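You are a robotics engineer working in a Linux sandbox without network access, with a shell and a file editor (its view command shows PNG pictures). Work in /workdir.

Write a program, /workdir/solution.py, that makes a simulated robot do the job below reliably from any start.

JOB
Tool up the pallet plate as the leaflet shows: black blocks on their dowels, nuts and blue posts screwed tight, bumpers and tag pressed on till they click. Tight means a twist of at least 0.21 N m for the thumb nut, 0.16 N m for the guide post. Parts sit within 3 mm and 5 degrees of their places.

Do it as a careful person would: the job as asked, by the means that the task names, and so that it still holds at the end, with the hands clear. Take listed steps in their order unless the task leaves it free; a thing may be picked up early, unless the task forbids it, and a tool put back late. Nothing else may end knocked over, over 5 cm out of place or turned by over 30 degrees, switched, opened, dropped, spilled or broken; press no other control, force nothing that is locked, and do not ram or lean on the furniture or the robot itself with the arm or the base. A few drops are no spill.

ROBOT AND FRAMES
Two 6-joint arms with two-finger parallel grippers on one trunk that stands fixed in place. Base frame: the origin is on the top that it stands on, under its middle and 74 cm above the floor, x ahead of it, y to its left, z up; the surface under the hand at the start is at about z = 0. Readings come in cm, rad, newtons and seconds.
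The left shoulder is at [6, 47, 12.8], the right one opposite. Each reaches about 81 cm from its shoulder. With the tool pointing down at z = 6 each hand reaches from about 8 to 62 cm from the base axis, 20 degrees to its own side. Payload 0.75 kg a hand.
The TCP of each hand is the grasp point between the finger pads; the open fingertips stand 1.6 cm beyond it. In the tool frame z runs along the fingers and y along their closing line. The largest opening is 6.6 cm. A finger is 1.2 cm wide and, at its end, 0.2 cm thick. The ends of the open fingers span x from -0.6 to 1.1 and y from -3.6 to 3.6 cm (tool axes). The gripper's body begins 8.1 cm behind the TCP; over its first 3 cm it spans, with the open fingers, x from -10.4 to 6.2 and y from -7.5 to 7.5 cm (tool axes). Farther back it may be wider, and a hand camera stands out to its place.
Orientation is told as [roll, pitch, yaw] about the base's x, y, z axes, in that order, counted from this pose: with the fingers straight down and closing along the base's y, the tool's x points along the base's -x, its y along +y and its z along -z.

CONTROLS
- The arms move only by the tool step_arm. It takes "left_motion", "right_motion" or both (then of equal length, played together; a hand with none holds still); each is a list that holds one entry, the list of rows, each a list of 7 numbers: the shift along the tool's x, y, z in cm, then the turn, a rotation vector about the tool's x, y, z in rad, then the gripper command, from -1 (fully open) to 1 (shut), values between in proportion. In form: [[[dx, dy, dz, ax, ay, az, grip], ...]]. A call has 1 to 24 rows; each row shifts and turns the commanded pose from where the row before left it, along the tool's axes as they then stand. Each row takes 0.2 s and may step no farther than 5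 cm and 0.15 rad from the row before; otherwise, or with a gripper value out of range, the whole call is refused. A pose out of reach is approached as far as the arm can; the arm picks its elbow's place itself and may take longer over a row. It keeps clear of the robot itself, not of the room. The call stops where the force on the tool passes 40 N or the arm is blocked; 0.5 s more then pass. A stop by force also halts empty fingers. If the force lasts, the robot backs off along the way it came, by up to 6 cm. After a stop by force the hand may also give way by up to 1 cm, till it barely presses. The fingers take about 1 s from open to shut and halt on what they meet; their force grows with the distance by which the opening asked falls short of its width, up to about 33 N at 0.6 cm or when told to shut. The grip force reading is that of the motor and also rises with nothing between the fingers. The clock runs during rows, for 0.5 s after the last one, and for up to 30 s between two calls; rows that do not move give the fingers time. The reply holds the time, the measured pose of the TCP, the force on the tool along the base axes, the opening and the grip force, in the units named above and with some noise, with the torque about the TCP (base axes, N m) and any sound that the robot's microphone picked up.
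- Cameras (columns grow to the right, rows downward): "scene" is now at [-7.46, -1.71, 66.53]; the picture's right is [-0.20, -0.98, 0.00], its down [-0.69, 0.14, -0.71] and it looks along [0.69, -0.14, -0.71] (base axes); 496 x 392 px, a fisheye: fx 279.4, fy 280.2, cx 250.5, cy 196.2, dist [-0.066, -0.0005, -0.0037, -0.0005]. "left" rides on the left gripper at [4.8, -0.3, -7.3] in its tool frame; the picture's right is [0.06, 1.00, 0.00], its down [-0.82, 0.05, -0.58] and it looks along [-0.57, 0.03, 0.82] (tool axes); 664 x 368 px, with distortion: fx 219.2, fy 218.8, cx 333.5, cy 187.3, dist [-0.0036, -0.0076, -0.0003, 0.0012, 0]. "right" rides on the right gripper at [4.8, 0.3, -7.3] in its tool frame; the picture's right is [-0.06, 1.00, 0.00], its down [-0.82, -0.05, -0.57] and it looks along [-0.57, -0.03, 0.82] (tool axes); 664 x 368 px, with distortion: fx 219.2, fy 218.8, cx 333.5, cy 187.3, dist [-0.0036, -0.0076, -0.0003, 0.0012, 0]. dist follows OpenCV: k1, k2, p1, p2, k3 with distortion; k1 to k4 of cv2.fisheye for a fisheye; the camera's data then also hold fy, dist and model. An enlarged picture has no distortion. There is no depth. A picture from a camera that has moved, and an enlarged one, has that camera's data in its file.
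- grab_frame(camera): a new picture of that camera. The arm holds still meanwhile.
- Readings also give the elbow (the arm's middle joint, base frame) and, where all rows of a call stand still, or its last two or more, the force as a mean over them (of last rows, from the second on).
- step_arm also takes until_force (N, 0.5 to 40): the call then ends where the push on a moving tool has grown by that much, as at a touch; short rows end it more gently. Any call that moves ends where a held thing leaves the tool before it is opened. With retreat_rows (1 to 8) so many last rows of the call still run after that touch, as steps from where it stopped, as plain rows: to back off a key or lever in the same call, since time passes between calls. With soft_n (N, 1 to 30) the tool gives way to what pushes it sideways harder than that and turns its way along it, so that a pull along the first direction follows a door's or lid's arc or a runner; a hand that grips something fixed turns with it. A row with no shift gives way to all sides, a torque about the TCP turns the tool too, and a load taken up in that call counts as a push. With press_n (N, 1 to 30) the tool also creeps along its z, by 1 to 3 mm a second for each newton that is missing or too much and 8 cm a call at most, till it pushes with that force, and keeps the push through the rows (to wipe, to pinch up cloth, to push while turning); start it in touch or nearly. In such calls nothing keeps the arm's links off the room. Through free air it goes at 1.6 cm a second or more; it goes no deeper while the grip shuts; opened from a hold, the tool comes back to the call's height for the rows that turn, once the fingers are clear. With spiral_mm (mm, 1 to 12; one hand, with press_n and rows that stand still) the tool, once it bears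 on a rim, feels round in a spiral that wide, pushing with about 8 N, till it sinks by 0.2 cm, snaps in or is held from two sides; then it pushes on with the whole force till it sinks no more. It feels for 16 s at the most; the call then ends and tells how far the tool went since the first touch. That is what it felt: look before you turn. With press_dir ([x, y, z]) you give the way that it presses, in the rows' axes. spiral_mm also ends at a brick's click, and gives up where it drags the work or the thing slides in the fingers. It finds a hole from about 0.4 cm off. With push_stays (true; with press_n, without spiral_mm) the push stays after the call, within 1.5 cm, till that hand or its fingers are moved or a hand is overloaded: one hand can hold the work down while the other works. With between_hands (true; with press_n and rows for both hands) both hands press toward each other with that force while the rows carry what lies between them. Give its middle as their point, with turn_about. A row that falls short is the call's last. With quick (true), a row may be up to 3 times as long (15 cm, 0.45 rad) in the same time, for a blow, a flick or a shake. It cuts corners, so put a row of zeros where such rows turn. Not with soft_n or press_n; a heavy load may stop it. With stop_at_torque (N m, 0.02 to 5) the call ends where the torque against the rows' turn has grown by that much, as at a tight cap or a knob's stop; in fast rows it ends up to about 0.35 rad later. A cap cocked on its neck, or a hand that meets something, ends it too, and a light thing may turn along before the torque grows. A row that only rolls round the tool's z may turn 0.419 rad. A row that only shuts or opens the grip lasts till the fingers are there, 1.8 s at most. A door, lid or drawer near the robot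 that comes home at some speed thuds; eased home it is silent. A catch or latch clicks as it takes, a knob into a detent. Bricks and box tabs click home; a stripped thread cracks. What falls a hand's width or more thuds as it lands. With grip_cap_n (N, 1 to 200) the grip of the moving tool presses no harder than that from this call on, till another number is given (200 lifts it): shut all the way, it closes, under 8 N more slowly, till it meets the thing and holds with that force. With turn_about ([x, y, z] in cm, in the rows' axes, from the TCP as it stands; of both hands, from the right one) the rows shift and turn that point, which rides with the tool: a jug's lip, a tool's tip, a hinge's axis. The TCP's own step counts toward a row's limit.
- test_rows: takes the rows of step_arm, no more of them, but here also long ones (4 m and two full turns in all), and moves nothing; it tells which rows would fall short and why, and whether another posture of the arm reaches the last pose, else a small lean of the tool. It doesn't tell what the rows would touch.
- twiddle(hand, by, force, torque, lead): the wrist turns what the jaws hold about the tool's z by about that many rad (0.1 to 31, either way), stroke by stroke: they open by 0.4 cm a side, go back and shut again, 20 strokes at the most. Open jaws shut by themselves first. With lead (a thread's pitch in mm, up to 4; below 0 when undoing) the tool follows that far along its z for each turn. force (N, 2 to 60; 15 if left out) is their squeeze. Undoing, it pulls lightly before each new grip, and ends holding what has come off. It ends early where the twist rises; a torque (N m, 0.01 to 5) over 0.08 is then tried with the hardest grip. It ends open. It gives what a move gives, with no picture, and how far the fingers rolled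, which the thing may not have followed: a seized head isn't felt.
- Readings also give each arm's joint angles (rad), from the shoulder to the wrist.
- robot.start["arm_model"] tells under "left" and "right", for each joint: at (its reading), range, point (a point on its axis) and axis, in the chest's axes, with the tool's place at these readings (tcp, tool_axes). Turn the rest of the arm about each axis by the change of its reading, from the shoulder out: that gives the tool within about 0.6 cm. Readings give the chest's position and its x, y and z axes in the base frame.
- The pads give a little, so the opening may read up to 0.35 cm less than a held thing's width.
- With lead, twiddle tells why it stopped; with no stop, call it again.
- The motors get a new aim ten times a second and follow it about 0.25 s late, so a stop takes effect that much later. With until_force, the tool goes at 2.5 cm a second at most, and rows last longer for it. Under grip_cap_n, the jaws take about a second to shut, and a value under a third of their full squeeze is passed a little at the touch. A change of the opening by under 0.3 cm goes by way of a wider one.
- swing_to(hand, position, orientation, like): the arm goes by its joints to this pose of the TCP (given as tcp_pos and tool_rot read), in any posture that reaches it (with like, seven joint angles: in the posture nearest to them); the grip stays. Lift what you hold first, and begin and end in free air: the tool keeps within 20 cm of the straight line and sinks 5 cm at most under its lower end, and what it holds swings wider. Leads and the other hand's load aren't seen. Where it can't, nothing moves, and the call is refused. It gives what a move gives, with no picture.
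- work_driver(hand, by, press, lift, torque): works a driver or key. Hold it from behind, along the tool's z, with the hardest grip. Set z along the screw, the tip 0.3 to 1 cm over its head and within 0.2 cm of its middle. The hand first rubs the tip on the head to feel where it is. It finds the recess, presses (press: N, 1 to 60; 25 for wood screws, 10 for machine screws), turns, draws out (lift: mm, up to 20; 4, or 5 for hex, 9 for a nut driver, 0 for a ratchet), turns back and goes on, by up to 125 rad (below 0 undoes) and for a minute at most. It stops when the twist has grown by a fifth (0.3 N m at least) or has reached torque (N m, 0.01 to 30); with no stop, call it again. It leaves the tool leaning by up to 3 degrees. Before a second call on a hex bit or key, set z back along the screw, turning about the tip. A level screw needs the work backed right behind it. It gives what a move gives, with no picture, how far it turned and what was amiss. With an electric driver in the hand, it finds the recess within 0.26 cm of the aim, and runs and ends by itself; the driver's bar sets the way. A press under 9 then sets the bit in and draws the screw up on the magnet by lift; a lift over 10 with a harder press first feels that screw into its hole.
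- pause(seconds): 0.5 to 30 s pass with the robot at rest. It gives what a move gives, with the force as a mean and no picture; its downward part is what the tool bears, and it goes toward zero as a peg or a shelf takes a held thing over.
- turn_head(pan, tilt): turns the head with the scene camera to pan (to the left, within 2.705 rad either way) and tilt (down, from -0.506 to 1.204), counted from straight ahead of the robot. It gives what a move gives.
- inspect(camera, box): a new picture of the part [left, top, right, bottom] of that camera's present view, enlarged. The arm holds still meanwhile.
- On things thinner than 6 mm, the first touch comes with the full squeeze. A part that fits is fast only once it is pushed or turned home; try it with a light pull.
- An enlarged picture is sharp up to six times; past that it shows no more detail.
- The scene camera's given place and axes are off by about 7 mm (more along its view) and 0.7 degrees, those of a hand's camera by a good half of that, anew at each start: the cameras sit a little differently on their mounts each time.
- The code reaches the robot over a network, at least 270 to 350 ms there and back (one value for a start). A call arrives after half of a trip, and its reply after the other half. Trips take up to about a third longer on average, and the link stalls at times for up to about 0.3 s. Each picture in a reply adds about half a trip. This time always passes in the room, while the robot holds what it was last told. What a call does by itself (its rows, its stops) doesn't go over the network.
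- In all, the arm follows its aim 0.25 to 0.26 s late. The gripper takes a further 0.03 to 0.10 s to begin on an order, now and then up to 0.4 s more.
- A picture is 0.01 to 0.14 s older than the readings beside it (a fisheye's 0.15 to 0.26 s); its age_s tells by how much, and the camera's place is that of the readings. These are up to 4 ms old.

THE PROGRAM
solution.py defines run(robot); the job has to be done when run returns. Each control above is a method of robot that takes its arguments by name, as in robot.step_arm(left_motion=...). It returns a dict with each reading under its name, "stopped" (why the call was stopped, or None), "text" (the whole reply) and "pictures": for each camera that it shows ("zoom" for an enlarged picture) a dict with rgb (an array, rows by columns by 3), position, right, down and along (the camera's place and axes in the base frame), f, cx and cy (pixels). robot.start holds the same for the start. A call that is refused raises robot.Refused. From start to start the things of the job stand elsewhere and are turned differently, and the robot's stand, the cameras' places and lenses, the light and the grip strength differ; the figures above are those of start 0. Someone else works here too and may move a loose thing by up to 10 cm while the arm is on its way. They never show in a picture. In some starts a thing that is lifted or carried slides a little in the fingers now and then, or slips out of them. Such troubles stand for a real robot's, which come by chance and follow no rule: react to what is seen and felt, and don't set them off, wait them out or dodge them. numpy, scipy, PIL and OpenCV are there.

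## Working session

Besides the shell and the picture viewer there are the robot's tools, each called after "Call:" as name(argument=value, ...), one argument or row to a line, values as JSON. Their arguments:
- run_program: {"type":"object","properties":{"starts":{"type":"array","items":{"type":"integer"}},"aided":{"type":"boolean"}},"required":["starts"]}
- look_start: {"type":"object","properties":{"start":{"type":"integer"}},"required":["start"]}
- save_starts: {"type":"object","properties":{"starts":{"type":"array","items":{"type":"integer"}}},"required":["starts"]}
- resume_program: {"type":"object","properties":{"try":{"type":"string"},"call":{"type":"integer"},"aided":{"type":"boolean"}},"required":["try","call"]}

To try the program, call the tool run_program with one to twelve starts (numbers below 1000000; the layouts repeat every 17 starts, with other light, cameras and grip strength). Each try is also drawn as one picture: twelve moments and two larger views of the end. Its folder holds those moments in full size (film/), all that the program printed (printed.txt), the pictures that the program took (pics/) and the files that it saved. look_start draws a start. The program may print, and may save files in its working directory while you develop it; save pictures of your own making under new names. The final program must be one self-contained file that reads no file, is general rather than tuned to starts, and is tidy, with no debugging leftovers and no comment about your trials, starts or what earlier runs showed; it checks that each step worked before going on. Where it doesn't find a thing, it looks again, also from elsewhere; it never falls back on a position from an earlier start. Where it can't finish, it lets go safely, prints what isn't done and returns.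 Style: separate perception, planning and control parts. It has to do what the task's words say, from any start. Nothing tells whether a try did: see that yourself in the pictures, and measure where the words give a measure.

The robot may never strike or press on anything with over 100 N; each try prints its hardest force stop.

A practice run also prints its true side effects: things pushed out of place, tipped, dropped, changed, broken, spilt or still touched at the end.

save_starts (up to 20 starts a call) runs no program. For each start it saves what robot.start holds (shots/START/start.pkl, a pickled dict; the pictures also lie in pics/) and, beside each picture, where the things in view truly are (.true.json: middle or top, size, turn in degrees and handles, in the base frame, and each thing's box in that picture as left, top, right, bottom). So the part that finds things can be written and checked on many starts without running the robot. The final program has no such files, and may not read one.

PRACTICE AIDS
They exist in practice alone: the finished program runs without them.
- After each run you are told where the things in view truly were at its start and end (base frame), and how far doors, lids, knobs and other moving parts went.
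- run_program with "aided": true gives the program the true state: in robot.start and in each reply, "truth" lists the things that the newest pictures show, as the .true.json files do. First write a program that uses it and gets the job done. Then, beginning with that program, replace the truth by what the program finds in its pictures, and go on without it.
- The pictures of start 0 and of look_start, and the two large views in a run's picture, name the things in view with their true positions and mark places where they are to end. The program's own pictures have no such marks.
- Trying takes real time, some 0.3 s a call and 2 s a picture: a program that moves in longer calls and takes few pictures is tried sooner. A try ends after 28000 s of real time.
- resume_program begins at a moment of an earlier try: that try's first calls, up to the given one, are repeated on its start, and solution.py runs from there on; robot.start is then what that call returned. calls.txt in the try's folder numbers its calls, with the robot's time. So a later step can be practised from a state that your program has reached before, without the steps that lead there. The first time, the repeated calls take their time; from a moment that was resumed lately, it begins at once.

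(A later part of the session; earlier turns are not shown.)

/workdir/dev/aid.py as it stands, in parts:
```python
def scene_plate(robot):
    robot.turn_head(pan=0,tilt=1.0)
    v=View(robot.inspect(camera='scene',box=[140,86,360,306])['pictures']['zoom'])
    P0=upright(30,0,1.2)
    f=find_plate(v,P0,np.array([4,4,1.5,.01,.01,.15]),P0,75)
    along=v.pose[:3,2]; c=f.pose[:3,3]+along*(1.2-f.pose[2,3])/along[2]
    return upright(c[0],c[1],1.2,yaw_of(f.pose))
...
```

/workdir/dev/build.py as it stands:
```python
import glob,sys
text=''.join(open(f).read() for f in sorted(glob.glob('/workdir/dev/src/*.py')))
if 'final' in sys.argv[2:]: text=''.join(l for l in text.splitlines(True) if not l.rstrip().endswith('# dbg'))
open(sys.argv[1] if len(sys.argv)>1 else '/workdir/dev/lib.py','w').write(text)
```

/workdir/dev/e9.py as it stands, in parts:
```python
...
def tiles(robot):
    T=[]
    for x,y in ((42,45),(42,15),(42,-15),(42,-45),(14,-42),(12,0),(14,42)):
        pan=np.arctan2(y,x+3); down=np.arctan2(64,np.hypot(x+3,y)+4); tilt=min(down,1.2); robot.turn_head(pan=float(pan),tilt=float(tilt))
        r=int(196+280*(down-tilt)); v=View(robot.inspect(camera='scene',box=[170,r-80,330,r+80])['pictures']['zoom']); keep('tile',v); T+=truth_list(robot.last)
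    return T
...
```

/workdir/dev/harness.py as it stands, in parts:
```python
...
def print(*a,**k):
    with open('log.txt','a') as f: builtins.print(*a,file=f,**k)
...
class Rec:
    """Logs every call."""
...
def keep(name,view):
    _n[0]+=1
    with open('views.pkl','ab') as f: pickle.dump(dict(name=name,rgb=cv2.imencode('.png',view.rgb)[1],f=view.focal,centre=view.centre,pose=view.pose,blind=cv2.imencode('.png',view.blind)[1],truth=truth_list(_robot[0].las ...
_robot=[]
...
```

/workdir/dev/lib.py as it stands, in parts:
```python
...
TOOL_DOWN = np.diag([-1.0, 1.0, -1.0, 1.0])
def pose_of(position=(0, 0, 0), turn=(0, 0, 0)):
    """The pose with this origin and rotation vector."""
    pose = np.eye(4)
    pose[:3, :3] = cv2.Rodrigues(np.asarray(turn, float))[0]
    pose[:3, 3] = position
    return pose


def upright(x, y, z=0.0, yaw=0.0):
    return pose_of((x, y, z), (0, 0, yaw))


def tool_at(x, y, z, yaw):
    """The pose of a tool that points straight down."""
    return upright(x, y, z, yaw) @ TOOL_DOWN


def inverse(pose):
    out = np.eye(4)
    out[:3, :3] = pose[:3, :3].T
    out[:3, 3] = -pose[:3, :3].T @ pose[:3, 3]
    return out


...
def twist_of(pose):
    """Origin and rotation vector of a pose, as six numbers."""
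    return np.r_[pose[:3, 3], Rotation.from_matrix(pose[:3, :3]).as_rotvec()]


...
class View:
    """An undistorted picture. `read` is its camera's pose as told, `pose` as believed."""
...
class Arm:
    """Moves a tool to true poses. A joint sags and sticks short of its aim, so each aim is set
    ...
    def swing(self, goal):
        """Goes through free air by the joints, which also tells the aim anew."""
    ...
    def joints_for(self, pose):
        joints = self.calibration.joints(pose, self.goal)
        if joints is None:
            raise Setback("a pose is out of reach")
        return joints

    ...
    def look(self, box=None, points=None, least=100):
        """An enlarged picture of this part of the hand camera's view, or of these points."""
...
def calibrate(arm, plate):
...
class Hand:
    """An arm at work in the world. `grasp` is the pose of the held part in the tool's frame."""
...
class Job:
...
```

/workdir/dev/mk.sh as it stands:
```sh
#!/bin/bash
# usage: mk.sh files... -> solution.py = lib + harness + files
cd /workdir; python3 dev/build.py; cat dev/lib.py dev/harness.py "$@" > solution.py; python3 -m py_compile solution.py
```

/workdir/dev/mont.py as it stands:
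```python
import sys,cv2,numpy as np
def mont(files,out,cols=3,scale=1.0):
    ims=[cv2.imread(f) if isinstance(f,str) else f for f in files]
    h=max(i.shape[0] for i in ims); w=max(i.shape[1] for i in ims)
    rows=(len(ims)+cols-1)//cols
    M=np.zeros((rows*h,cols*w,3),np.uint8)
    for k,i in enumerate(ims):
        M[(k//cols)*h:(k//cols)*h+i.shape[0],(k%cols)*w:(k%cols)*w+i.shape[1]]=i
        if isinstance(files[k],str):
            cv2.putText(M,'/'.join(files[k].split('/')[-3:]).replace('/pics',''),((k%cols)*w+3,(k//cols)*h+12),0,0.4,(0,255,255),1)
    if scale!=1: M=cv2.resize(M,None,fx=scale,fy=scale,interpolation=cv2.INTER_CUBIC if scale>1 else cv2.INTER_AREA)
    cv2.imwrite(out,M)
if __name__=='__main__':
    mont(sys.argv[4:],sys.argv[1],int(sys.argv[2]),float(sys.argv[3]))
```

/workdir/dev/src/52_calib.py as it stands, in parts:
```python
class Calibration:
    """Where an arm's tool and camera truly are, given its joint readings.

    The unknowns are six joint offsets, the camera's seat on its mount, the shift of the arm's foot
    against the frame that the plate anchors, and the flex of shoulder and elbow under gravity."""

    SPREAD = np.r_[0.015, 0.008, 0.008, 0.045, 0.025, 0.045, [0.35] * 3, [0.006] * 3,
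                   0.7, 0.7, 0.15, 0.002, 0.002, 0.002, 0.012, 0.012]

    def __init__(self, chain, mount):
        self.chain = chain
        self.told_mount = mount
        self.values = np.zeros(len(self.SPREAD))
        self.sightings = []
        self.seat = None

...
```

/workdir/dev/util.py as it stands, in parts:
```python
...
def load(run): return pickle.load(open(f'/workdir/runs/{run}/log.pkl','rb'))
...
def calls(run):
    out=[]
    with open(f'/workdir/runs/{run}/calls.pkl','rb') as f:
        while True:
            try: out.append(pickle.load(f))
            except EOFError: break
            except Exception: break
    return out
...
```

```bash
cd /workdir/runs; for s in 2 7 9; do echo "=== $s"; cut -c1-200 015_start$s/log.txt | grep -v "^  File\|^    [a-z]" | head -42; done
```

```text
=== 2
plate [24.86   4.238  1.2    0.     0.    -0.003]
16 parts
fingers [ 4.638 -0.06  -7.237] 0.9138717432848686
left [5.246 1.573 0.728 1.933 1.811] [-0.002 -0.002 -0.005  0.003  0.008 -0.024  0.218  0.076  0.119 -0.002  0.     0.002  5.214  0.153 -0.033 -0.001  0.001 -0.     0.004 -0.01 ]
fingers [ 4.678  0.752 -7.837] 0.7331822630238595
right [2.51  0.912 0.504 0.706 1.876] [ 0.001 -0.003  0.005 -0.012  0.035 -0.032  0.483  0.38  -0.422 -0.002  0.002  0.002  5.874 -0.091  0.029 -0.    -0.     0.001  0.001 -0.002]
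== tag [21.755  5.26   1.2  ] t 65.1
  #9 measure tag score 0.81 n 102 moved [45.9  1.9 -1.7] [-0.  -0.1 -0. ]
   plan left 3.43 1.87
  #10 measure tag score 0.81 n 159 moved [ 3.5 -0.3  1.9] [-0.  0.  0.]
      sink [-2.9  0.3  5.9] [0.1 0.3 3.8] [0.3 0.1 1.2] [ 0.4  0.2 -0.2] F 3.9 t 81.2
  #11 held tag score 0.72 n 106 moved [ 0.5 -0.2  0.1] [-0.3 -0.2  0. ]
     grasp [ 0.206 -0.006  1.741] [0.2 0.2] 2.86
  #12 held tag score 0.74 n 105 moved [-0. -0.  0.] [0. 0. 0.]
     grasp [ 0.202 -0.005  1.74 ] [0.3 0.2] 2.86
  #13 plate score 0.79 n 197 moved [ 0.7  0.5 -0.4] [ 0.2  0.  -0. ]
  #14 target score 0.76 n 74 moved [-0. -0. -0.] [-0.  0. -0.]
   [69 step_arm t=104.5]  heard: snap
      sink [ 0.2 -0.8 11.3] [ 0.3 -0.2  9. ] [0.7 0.6 6.9] [0.8 0.9 2.8] [0.9 0.9 2.7] F 13.1 t 105.5
  #15 held tag score 0.62 n 107 moved [-0.2  0.  -0. ] [ 0.1  0.4 -0. ]
     grasp [ 0.186 -0.01   1.743] [0.6 0.4] 2.86
   tap 0 aim [0. 0.] 0.0 at [-0.5 -0.4  0. ]
  #16 seated score 0.76 n 157 moved [-0.4 -0.2 -0. ] [0.4 0.2 0. ]
== bumper [38.15 22.51  1.2 ] t 111.4
  #18 measure bumper score 0.19 n 169 moved [ -6.  -24.5  -0.7] [-0.  0. -0.]
The bumper is not mounted yet: it is not where it was seen.
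  #20 measure bumper score 0.22 n 84 moved [45.2 -1.1  0.1] [ 0.  0. -0.]
The bumper is not mounted yet: it is not where it was seen.
  #22 measure bumper score 0.23 n 165 moved [-11.2  24.5  -0.2] [-0. -0.  0.]
The bumper is not mounted yet: it is not where it was seen.
  #24 measure bumper score 0.23 n 161 moved [-33.9  27.5   0.3] [-0. -0.  0.]
The bumper is not mounted yet: it is not where it was seen.
   SEEK [([22.4, -22.3, 1.0], [0.0, 2.0], 0), ([39.7, -28.3, 1.0], [0.0, 2.0], 0), ([28.5, -46.4, 1.0], [0.0, 2.0], 0)]
  #34 measure bumper score 0.19 n 169 moved [ -6.  -24.2  -1.5] [-0.  0. -0.]
The bumper is not mounted yet: it is not where it was seen.
  #36 measure bumper score 0.22 n 84 moved [44.9 -1.1  0.3] [-0.  0. -0.]
The bumper is not mounted yet: it is not where it was seen.
  #38 measure bumper score 0.24 n 165 moved [-10.9  25.6  -0.1] [-0. -0.  0.]
The bumper is not mounted yet: it is not where it was seen.
  #40 measure bumper score 0.22 n 162 moved [-34.1  27.2   0.1] [-0. -0. -0.]
The bumper is not mounted yet: it is not where it was seen.
UNDONE ['bumper', 'bumper', 'bumper', 'bumper', 'long bar', 'short bar', 'nut', 'nut', 'pin', 'pin', 'low block', 'low block', 'tall block', 'post', 'post'] t 211.7 cpu 40
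=== 7
plate [28.335 -4.76   1.2    0.     0.    -0.008]
16 parts
fingers [ 4.415 -0.619 -6.758] 0.8984318171267899
left [1.219 0.379 0.614 1.35  1.557] [ 0.017 -0.003  0.006 -0.055  0.002 -0.086 -0.382 -0.073  0.616 -0.005  0.004  0.004  0.198 -0.354 -0.007 -0.    -0.    -0.     0.006 -0.002]
fingers [ 4.426  0.294 -7.716] 0.8421285205900368
right [0.451 0.725 0.7   0.942 1.646] [ 0.012  0.001  0.001 -0.052 -0.004  0.02  -0.009  0.69  -0.172 -0.002  0.005  0.001 -0.047  0.127 -0.082  0.    -0.     0.     0.001 -0.004]
== tag [21.755 -4.74   1.2  ] t 63.0
   [43 step_arm t=68.4]  the left upper arm leant on something, up to 8 N
  #9 measure tag score 0.87 n 141 moved [ 0.8  1.  -1.7] [-0. -0. -0.]
   relay left 1.39
   [46 step_arm t=73.1]  the left upper arm leant on something, up to 13 N
  #10 measure tag score 0.06 n 136 moved [  1.7 -28.9  -0.1] [-0.  0. -0.]
The tag is not mounted yet: it is not where it was seen.
   SEEK [([14.2, 32.7, 0.6], [0.0, 1.2], 0), ([14.2, 32.7, 0.6], [0.0, 1.2], 0), ([14.2, 32.7, 0.6], [0.0, 1.2], 0)]
   [65 step_arm t=100.0]  the left upper arm leant on something, up to 55 N | hardest press of base, trunk or arm so far: 43 N | stopped in row 13: the arm was blocked (upper arm on something outside)
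The tag is not mounted yet: the arm was stopped in row 13 (left hand): the arm was blocked (upper arm on something outside); the commanded pose is now the measured one.
   [66 step_arm t=102.2]  the left upper arm leant on something, up to 43 N | hardest press of base, trunk or arm so far: 43 N | stopped in row 3: the arm was blocked (upper arm on something outside);
The tag is not mounted yet: the arm was stopped in row 3 (left hand): the arm was blocked (upper arm on something outside); the commanded pose is now the measured one.
   [67 step_arm t=104.5]  the left upper arm leant on something, up to 48 N | hardest press of base, trunk or arm so far: 43 N | stopped in row 3: the arm was blocked (upper arm on something outside);
The tag is not mounted yet: the arm was stopped in row 3 (left hand): the arm was blocked (upper arm on something outside); the commanded pose is now the measured one.
   [68 step_arm t=106.6]  the left upper arm leant on something, up to 44 N | hardest press of base, trunk or arm so far: 43 N | stopped in row 3: the arm was blocked (upper arm on something outside);
The tag is not mounted yet: the arm was stopped in row 3 (left hand): the arm was blocked (upper arm on something outside); the commanded pose is now the measured one.
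   [69 step_arm t=108.7]  the left upper arm leant on something, up to 44 N | hardest press of base, trunk or arm so far: 43 N | stopped in row 3: the arm was blocked (upper arm on something outside);
The tag is not mounted yet: the arm was stopped in row 3 (left hand): the arm was blocked (upper arm on something outside); the commanded pose is now the measured one.
   [70 step_arm t=110.8]  the left upper arm leant on something, up to 47 N | hardest press of base, trunk or arm so far: 43 N | stopped in row 3: the arm was blocked (upper arm on something outside);
The tag is not mounted yet: the arm was stopped in row 3 (left hand): the arm was blocked (upper arm on something outside); the commanded pose is now the measured one.
   [71 step_arm t=113.5]  the left upper arm leant on something, up to 41 N | hardest press of base, trunk or arm so far: 43 N | stopped in row 3: the arm was blocked (upper arm on something outside);
The tag is not mounted yet: the arm was stopped in row 3 (left hand): the arm was blocked (upper arm on something outside); the commanded pose is now the measured one.
   [72 step_arm t=116.8]  the left upper arm leant on something, up to 15 N | hardest press of base, trunk or arm so far: 43 N
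UNDONE ['tag', 'bumper', 'bumper', 'bumper', 'bumper', 'long bar', 'short bar', 'nut', 'nut', 'pin', 'pin', 'low block', 'low block', 'tall block', 'post', 'post'] t 116.8 cpu 18
=== 9
plate [29.194 -5.083  1.2    0.     0.    -0.017]
16 parts
fingers [ 4.592 -0.273 -6.61 ] 0.9195503300488921
left [1.124 0.315 1.489 1.755 1.088] [-0.    -0.003  0.002  0.011 -0.031 -0.024 -0.03  -0.227  0.646  0.002 -0.001 -0.005 -0.328 -0.033 -0.001 -0.    -0.     0.     0.006 -0.002]
fingers [ 5.438  0.648 -6.662] 0.9584350913284945
right [0.967 0.914 0.547 1.584 1.123] [-0.018 -0.005 -0.005  0.064 -0.027  0.108  0.321 -0.88   0.089  0.002  0.003 -0.003 -0.413 -0.428 -0.049  0.001  0.    -0.     0.001  0.003]
== tag [21.755 -4.74   1.2  ] t 66.4
   [43 step_arm t=71.9]  the left upper arm leant on something, up to 8 N
  #9 measure tag score 0.90 n 141 moved [ 2.2  0.7 -1.4] [ 0. -0. -0.]
   relay left 1.41
   [46 step_arm t=76.7]  left hand out of reach, approached as far as the arm can: row 9 (row 9: the arm would meet the robot's body; short by 1.6 cm and 0.0 rad) | the left upper arm leant on somethi
  #10 measure tag score 0.89 n 153 moved [-0.3 -0.8  2.1] [-0.  -0.1  0. ]
   [48 step_arm t=78.8]  left hand out of reach, approached as far as the arm can: row 2 (row 2: the arm would meet the robot's body; short by 0.7 cm and 0.0 rad)
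   REFUSED swing_to it found no way there; nothing moved
   [50 step_arm t=81.5]  left hand out of reach, approached as far as the arm can: row 2 (row 2: the arm would meet the robot's body; short by 0.4 cm and 0.0 rad)
   [54 step_arm t=85.9]  left hand out of reach, approached as far as the arm can: row 1 (row 1: the arm would meet the robot's body; short by 0.3 cm and 0.017 rad)
   [55 step_arm t=87.0]  left hand out of reach, approached as far as the arm can: row 1 (row 1: the arm would meet the robot's body; short by 0.3 cm and 0.017 rad)
      sink [-0.7  1.7 77.4] [-0.8  1.8 77.3] [-0.8  1.6 77.3] [-0.9  1.6 77.3] [-1.   1.6 77.2] F 1.3 t 87.0
The tag is not mounted yet: the fingers do not get down to it.
  #12 measure tag score 0.90 n 138 moved [ 0.5  0.8 -1.4] [ 0. -0.  0.]
   relay left 1.07
  #13 measure tag score 0.86 n 155 moved [-0.2  0.1  0.8] [-0.1 -0.  -0. ]
   REFUSED swing_to it found no way there; nothing moved
   [69 step_arm t=111.0]  left hand out of reach, approached as far as the arm can: row 1 (row 1: the arm would meet the robot's body; short by 0.3 cm and 0.0 rad)
      sink [-0.3  3.5 83.7] [ 0.5  0.7 80.9] [ 0.4  0.5 78.7] [ 0.2  0.5 77.5] [ 0.1  0.6 77.2] F 4.2 t 111.0
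The tag is not mounted yet: the fingers do not get down to it.
   [70 step_arm t=117.3]  the left upper arm leant on something, up to 6 N
  #15 measure tag score 0.88 n 139 moved [ 0.3 -0.1 -1.1] [-0. -0. -0.]
   relay left 0.42
  #16 measure tag score 0.89 n 155 moved [-0.4 -0.8  1.2] [ 0.  -0.1  0. ]
   REFUSED swing_to it found no way there; nothing moved
   [88 step_arm t=140.8]  left hand out of reach, approached as far as the arm can: row 1 (row 1: the arm would meet the robot's body; short by 0.4 cm and 0.0 rad)
      sink [-0.4  0.3 78.3] [-0.5  0.3 78.1] [-0.6  0.4 78. ] [-0.7  0.4 77.9] [-0.8  0.4 77.8] F 3.1 t 141.9
The tag is not mounted yet: the fingers do not get down to it.
  #18 measure tag score 0.88 n 138 moved [ 0.5  0.6 -1. ] [-0. -0. -0.]
   relay left 0.06
  #19 measure tag score 0.86 n 154 moved [-0.2  0.   1.1] [-0.1 -0.1  0. ]
   REFUSED swing_to it found no way there; nothing moved
      sink [-0.1 -0.1 77. ] [-0.2  0.  76.9] [-0.3  0.3 76.6] [-0.4  0.4 76.5] [-0.4  0.5 76.4] F 2.3 t 179.2
The tag is not mounted yet: the fingers do not get down to it.
  #21 measure tag score 0.87 n 138 moved [ 0.2 -0.  -1.3] [-0. -0. -0.]
   relay left -0.56
```

```bash
cd /workdir/dev; cat > t.py <<'E'
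from util import *
for run,ks in (('015_start7',(42,43,46,65,66,72)),('015_start9',(43,46,48,50,55,69,70))):
    C=calls(run)
    for k in ks:
        r=C[k][2]
        if 'left_elbow' in r: print(run,k,r['left_tcp_pos'],r['left_tool_rot'],r['left_joint angles'],r['left_elbow'])
m=C[0][2]['arm_model']['left']; print(m['at']); print(np.array(m['point'])); print(np.array(m['axis']).round(2)); print(m['tcp'])
E
python3 t.py; ls ../runs/015_start7/film; python3 mont.py ../view/t.png 2 0.8 ../runs/015_start7/film/$(ls ../runs/015_start7/film | sed -n 11p) ../runs/015_start9/film/$(ls ../runs/015_start9/film | sed -n 4p)
```

```text
015_start7 42 [30.0, 51.79, 30.24] [-0.052, -0.015, 0.087] [-0.241, -0.354, 0.0, 1.684, 0.056, 1.805, -0.141] [1.3, 45.83, 42.91]
015_start7 43 [13.08, 38.72, 22.03] [-0.051, 0.024, -0.333] [0.759, -0.853, 0.0, 2.258, 0.058, 1.738, 0.435] [-7.38, 59.93, 36.84]
015_start7 46 [15.97, 37.4, 5.49] [-0.021, 0.305, -0.574] [0.686, -0.321, 0.0, 2.56, 0.059, 1.204, 0.086] [3.2, 49.46, 43.0]
015_start7 65 [15.4, 34.9, 19.63] [-0.031, 0.025, -0.412] [0.86, -0.691, 0.0, 2.265, 0.04, 1.576, 0.449] [-3.64, 57.96, 40.02]
015_start7 66 [15.31, 35.43, 18.96] [-0.009, 0.038, -0.41] [0.86, -0.691, 0.0, 2.29, 0.024, 1.574, 0.449] [-3.64, 57.96, 40.02]
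015_start7 72 [30.33, 51.56, 30.21] [-0.058, -0.005, 0.087] [-0.232, -0.339, 0.0, 1.672, 0.059, 1.812, -0.133] [1.69, 45.99, 43.03]
015_start9 43 [13.92, 39.99, 20.84] [0.019, 0.033, -0.52] [0.749, -0.845, 0.0, 2.293, -0.012, 1.73, 0.225] [-7.58, 59.61, 37.02]
015_start9 46 [16.82, 38.46, 9.89] [0.035, 0.33, -0.005] [0.492, -0.428, 0.0, 2.475, 0.122, 1.405, 0.442] [-0.13, 50.18, 42.71]
015_start9 48 [16.78, 38.48, 9.8] [0.035, 0.331, -0.005] [0.492, -0.426, 0.0, 2.478, 0.124, 1.401, 0.44] [-0.26, 50.59, 42.61]
015_start9 50 [16.76, 38.48, 9.79] [0.035, 0.331, -0.005] [0.492, -0.426, 0.0, 2.48, 0.124, 1.401, 0.44] [-0.26, 50.59, 42.61]
015_start9 55 [16.72, 38.48, 9.76] [0.037, 0.333, -0.005] [0.492, -0.426, 0.0, 2.482, 0.124, 1.401, 0.44] [-0.26, 50.59, 42.61]
015_start9 69 [16.69, 38.07, 9.89] [0.0, 0.33, -1.342] [0.897, -0.433, 0.0, 2.478, -0.141, 1.398, -0.4] [1.6, 52.74, 42.63]
015_start9 70 [16.67, 38.07, 9.77] [-0.002, 0.33, -1.342] [0.897, -0.429, 0.0, 2.482, -0.141, 1.393, -0.4] [1.36, 52.5, 42.72]
[0.89134, 0.24365, 0.0, 1.09746, 0.00017, 1.82212, 0.88645]
[[ 6.   47.   -4.8 ]
 [ 6.   47.    0.  ]
 [ 6.   47.    0.  ]
 [14.18 36.87 27.68]
 [26.42 21.72 32.23]
 [32.54 14.15 34.51]
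 [32.39 14.32 24.03]]
[[ 0.    0.   -1.  ]
 [ 0.78  0.63  0.  ]
 [ 0.    0.    0.  ]
 [ 0.78  0.63  0.  ]
 [-0.61  0.76 -0.23]
 [ 0.78  0.63 -0.  ]
 [ 0.01 -0.02  1.  ]]
[32.27, 14.48, 14.54]
00_0s.png
01_13s.png
02_20s.png
03_33s.png
04_46s.png
05_54s.png
06_69s.png
07_77s.png
08_88s.png
09_102s.png
10_109s.png
11_117s.png
```

View /workdir/runs/015_start7/film.png

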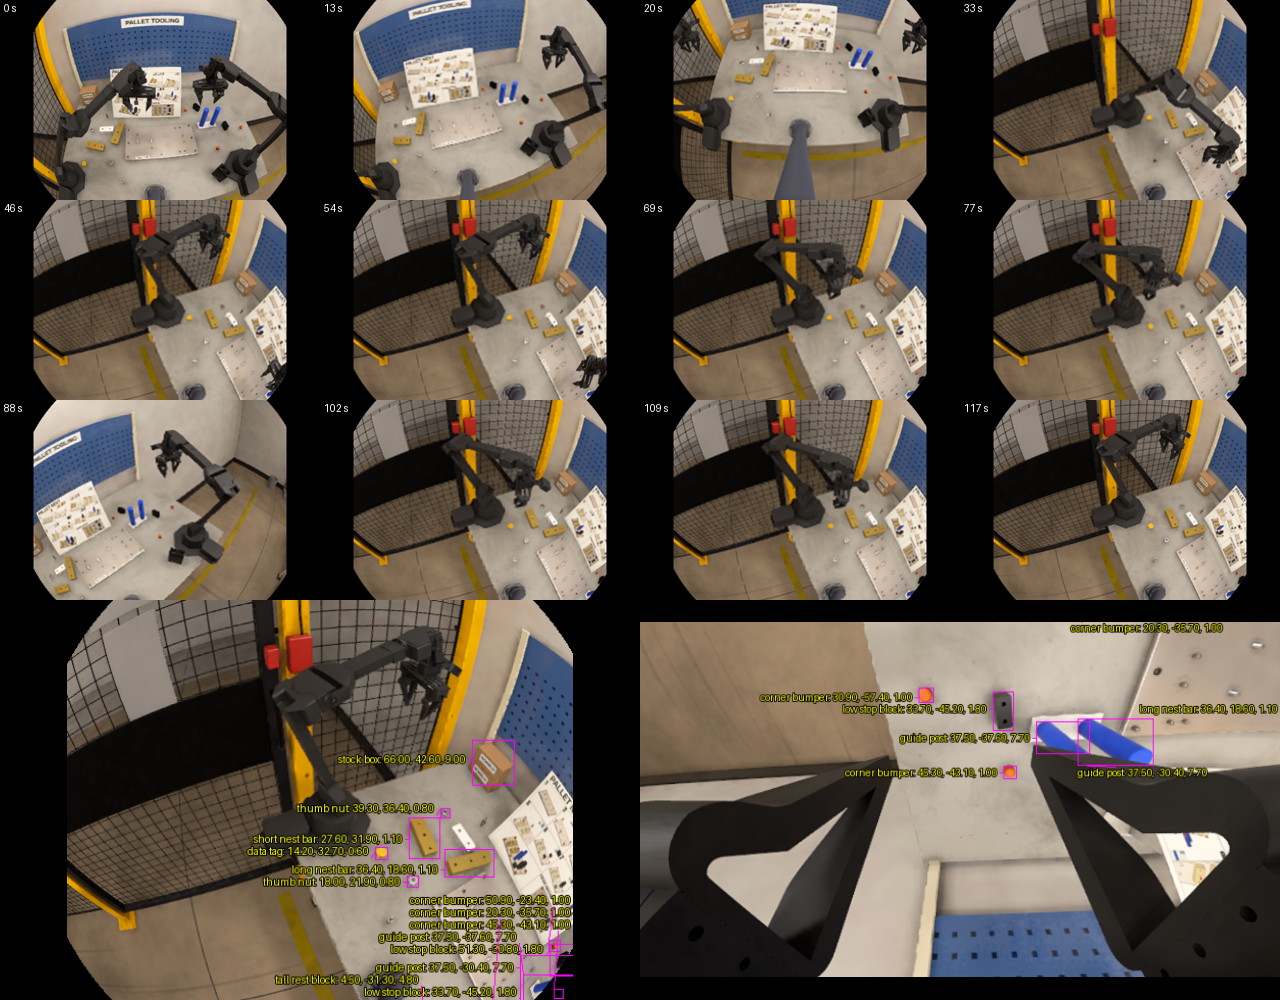

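```bash
cd /workdir
cat > dev/e10.py <<'E'
def run(robot):
    robot=Rec(robot,False); a=Arm(robot,'right'); a.swing(a.joints_for(tool_at(32,-47,14,0))); out=[]; first=True
    for bearing in (0.7,):
      for z in (2,8.6):
        for lean in (0,0.15,0.3,0.5):
          for roll in np.arange(-165,180,30) if lean else np.arange(-165,180,15):
            def P(r,zz): return pose_of((6,-47,0),(0,0,bearing))@pose_of((r,0,zz),(0,lean,0))@upright(0,0,0,np.radians(roll))@TOOL_DOWN
            poses=[a.aim,P(28,z)]+[P(r,z) for r in np.arange(22,6.9,-0.75)]
            rows=[[*map(float,twist_of(inverse(p)@q)),-1] for p,q in zip(poses,poses[1:])]
            r=robot.test_rows(right_motion=[rows])
            out.append((bearing,z,lean,roll,r['text']))
            if first: print({k:v for k,v in r.items() if k!='pictures'}); first=False
    pickle.dump(out,open('out.pkl','wb'))
E
dev/mk.sh dev/aid.py dev/e10.py
```

```text
(no output)
```

Call:
run_program(
  starts=[9],
  aided=true,
)

```text
start 9: the program ran to its end; ended at 47 s after 119 calls; force stops 0; side effects: none; picture: runs/016_start9/film.png
truly, at the start (base frame, cm): long nest bar middle [40.3, 47.6, 1.1], turned -96.0 degrees; locating pin middle [43.3, 32.4, 2.2], turned 124.0 degrees; low stop block middle [47.2, -30.6, 1.8], turned -73.0 degrees; short nest bar middle [8.1, 30.1, 1.1], turned -73.0 degrees; locating pin middle [46.0, -3.4, 2.2], turned 77.0 degrees; low stop block middle [8.7, -33.9, 1.8], turned 16.0 degrees; tall rest block middle [12.5, -19.6, 4.8], turned -18.0 degrees; thumb nut middle [49.1, 38.6, 0.8], turned 42.0 degrees; thumb nut middle [24.2, 21.3, 0.8], turned 12.0 degrees; guide post middle [37.5, -30.4, 7.7], turned -90.0 degrees; guide post middle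 [37.5, -37.6, 7.7], turned -90.0 degrees; corner bumper middle [22.8, -34.3, 1.0], turned 142.0 degrees; corner bumper middle [27.9, -57.9, 1.0], turned -176.0 degrees; corner bumper middle [16.2, -38.1, 1.0], turned -42.0 degrees; corner bumper middle [17.9, -30.7, 1.0], turned 50.0 degrees; data tag middle [16.1, 37.9, 0.6], turned -122.0 degrees
truly, at the end (base frame, cm): long nest bar middle [40.3, 47.6, 1.1], turned -96.0 degrees; locating pin middle [43.3, 32.4, 2.2], turned 124.0 degrees; low stop block middle [47.2, -30.6, 1.8], turned -73.0 degrees; short nest bar middle [8.1, 30.1, 1.1], turned -73.0 degrees; locating pin middle [46.0, -3.4, 2.2], turned 77.0 degrees; low stop block middle [8.7, -33.9, 1.8], turned 16.0 degrees; tall rest block middle [12.5, -19.6, 4.8], turned -18.0 degrees; thumb nut middle [49.1, 38.6, 0.8], turned 42.0 degrees; thumb nut middle [24.2, 21.3, 0.8], turned 12.0 degrees; guide post middle [37.5, -30.4, 7.7], turned -90.0 degrees; guide post middle [37.5, -37.6, 7.7], turned -90.0 degrees; corner bumper middle [22.8, -34.3, 1.0], turned 142.0 degrees; corner bumper middle [27.9, -57.9, 1.0], turned -176.0 degrees; corner bumper middle [16.2, -38.1, 1.0], turned -42.0 degrees; corner bumper middle [17.9, -30.7, 1.0], turned 50.0 degrees; data tag middle [16.1, 37.9, 0.6], turned -122.0 degrees
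```

```bash
cd /workdir/dev; cut -c1-900 ../runs/016_start9/log.txt; cat > t.py <<'E'
import pickle,re,numpy as np,itertools
O=pickle.load(open('/workdir/runs/016_start9/out.pkl','rb'))
for (z,lean),g in itertools.groupby(O,key=lambda o:o[1:3]):
    s=[]
    for o in g:
        m=re.search(r'rows? (\d+)',o[4]); s.append('%d:%s'%(o[3],'-' if not m else '%.1f'%(22-0.75*(int(m.group(1))-3))))
    print(z,lean,' '.join(s))
E
python3 t.py
```

```text
{'stopped': None, 'text': "right hand would fall short: row 11, 12, 13, 14, 15, 16, 17, 18, 19, 20, 21, 22 (row 11: the arm would meet the robot's body; short by 0.4 cm and 0.0 rad; no clear posture reaches the last pose from here)", 'right hand would fall short': "row 11, 12, 13, 14, 15, 16, 17, 18, 19, 20, 21, 22 (row 11: the arm would meet the robot's body; short by 0.4 cm and 0.0 rad; no clear posture reaches the last pose from here)", 'truth': [{'name': 'long nest bar', 'centre': [40.3, 47.6, 1.1], 'size': [4.4, 14.8, 2.2], 'yaw': -96.0, 'tilt': 0, 'foot_top_z': [0.0, 2.2]}, {'name': 'locating pin', 'centre': [43.3, 32.4, 2.2], 'size': [1.5, 1.5, 4.4], 'yaw': 124.0, 'tilt': 0, 'foot_top_z': [0.0, 4.4]}, {'name': 'low stop block', 'centre': [47.2, -30.6, 1.8], 'size': [4.8, 2.4, 3.6], 'yaw': -73.0, 'tilt': 0, 'foot_top_z': [0.0, 3.6]}, {'name': 'short nest bar', 'centre': [8.1, 30.1,
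2 0 -165:16.0 -150:16.0 -135:17.5 -120:18.2 -105:18.2 -90:17.5 -75:18.2 -60:18.2 -45:17.5 -30:16.0 -15:15.2 0:13.8 15:14.5 30:16.0 45:17.5 60:18.2 75:18.2 90:18.2 105:18.2 120:18.2 135:17.5 150:23.5 165:23.5
2 0.15 -165:13.8 -135:16.8 -105:17.5 -75:17.5 -45:16.8 -15:14.5 15:13.8 45:16.8 75:17.5 105:17.5 135:16.8 165:23.5
2 0.3 -165:13.0 -135:15.2 -105:16.8 -75:16.8 -45:16.0 -15:13.8 15:13.0 45:16.0 75:16.8 105:16.8 135:16.0 165:23.5
2 0.5 -165:12.2 -135:14.5 -105:15.2 -75:16.0 -45:15.2 -15:13.0 15:13.0 45:14.5 75:16.0 105:16.0 135:14.5 165:23.5
8.6 0 -165:12.2 -150:13.8 -135:14.5 -120:15.2 -105:16.0 -90:16.0 -75:16.0 -60:16.0 -45:15.2 -30:14.5 -15:13.0 0:12.2 15:13.0 30:13.8 45:15.2 60:16.0 75:16.0 90:16.0 105:16.0 120:15.2 135:14.5 150:23.5 165:23.5
8.6 0.15 -165:12.2 -135:14.5 -105:15.2 -75:16.0 -45:15.2 -15:13.8 15:13.0 45:14.5 75:16.0 105:16.0 135:14.5 165:23.5
8.6 0.3 -165:12.2 -135:14.5 -105:16.0 -75:16.0 -45:15.2 -15:13.8 15:13.0 45:15.2 75:16.0 105:16.0 135:14.5 165:23.5
8.6 0.5 -165:13.0 -135:14.5 -105:11.5 -75:10.8 -45:14.5 -15:13.8 15:13.8 45:14.5 75:11.5 105:11.5 135:14.5 165:23.5
```

```bash
cd /workdir/dev
sed -i 's/0.7, 0.7, 0.15, 0.002, 0.002, 0.002, 0.012, 0.012\]/1.5, 1.5, 0.15, 0.002, 0.002, 0.002, 0.012, 0.012]/' src/52_calib.py
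cat > e11.py <<'E'
def run(robot):
    robot=Rec(robot); _robot.append(robot)
    try:
        job=Job(robot); _robot.append(job); w=job.world
        for h in job.hands: h.arm.swing(h.arm.joints_for(h.home))
        w.plate=scene_plate(robot); print('plate',twist_of(w.plate)); keep('plate',View(robot.last['pictures']['zoom']))
        robot.turn_head(pan=0,tilt=0.8); keep('leaflet',View(robot.inspect(camera='scene',box=[150,86,350,286])['pictures']['zoom']))
        tiles(robot)
        for h in job.hands:
            a=h.arm; s=a.side; calibrate(a,w.plate)
            for x,y,z,yaw in ((10,14,20,-1.3),(22,26,20,-0.9),(38,24,20,-0.3),(38,46,20,0)):
                a.swing(a.joints_for(tool_at(x,s*y,z,s*yaw))); keep('round',a.look(Hand.WIDE))
            a.swing(a.joints_for(h.home))
    except Exception: print(traceback.format_exc())
E
./mk.sh dev/aid.py dev/e9.py dev/e11.py
```

```text
(no output)
```

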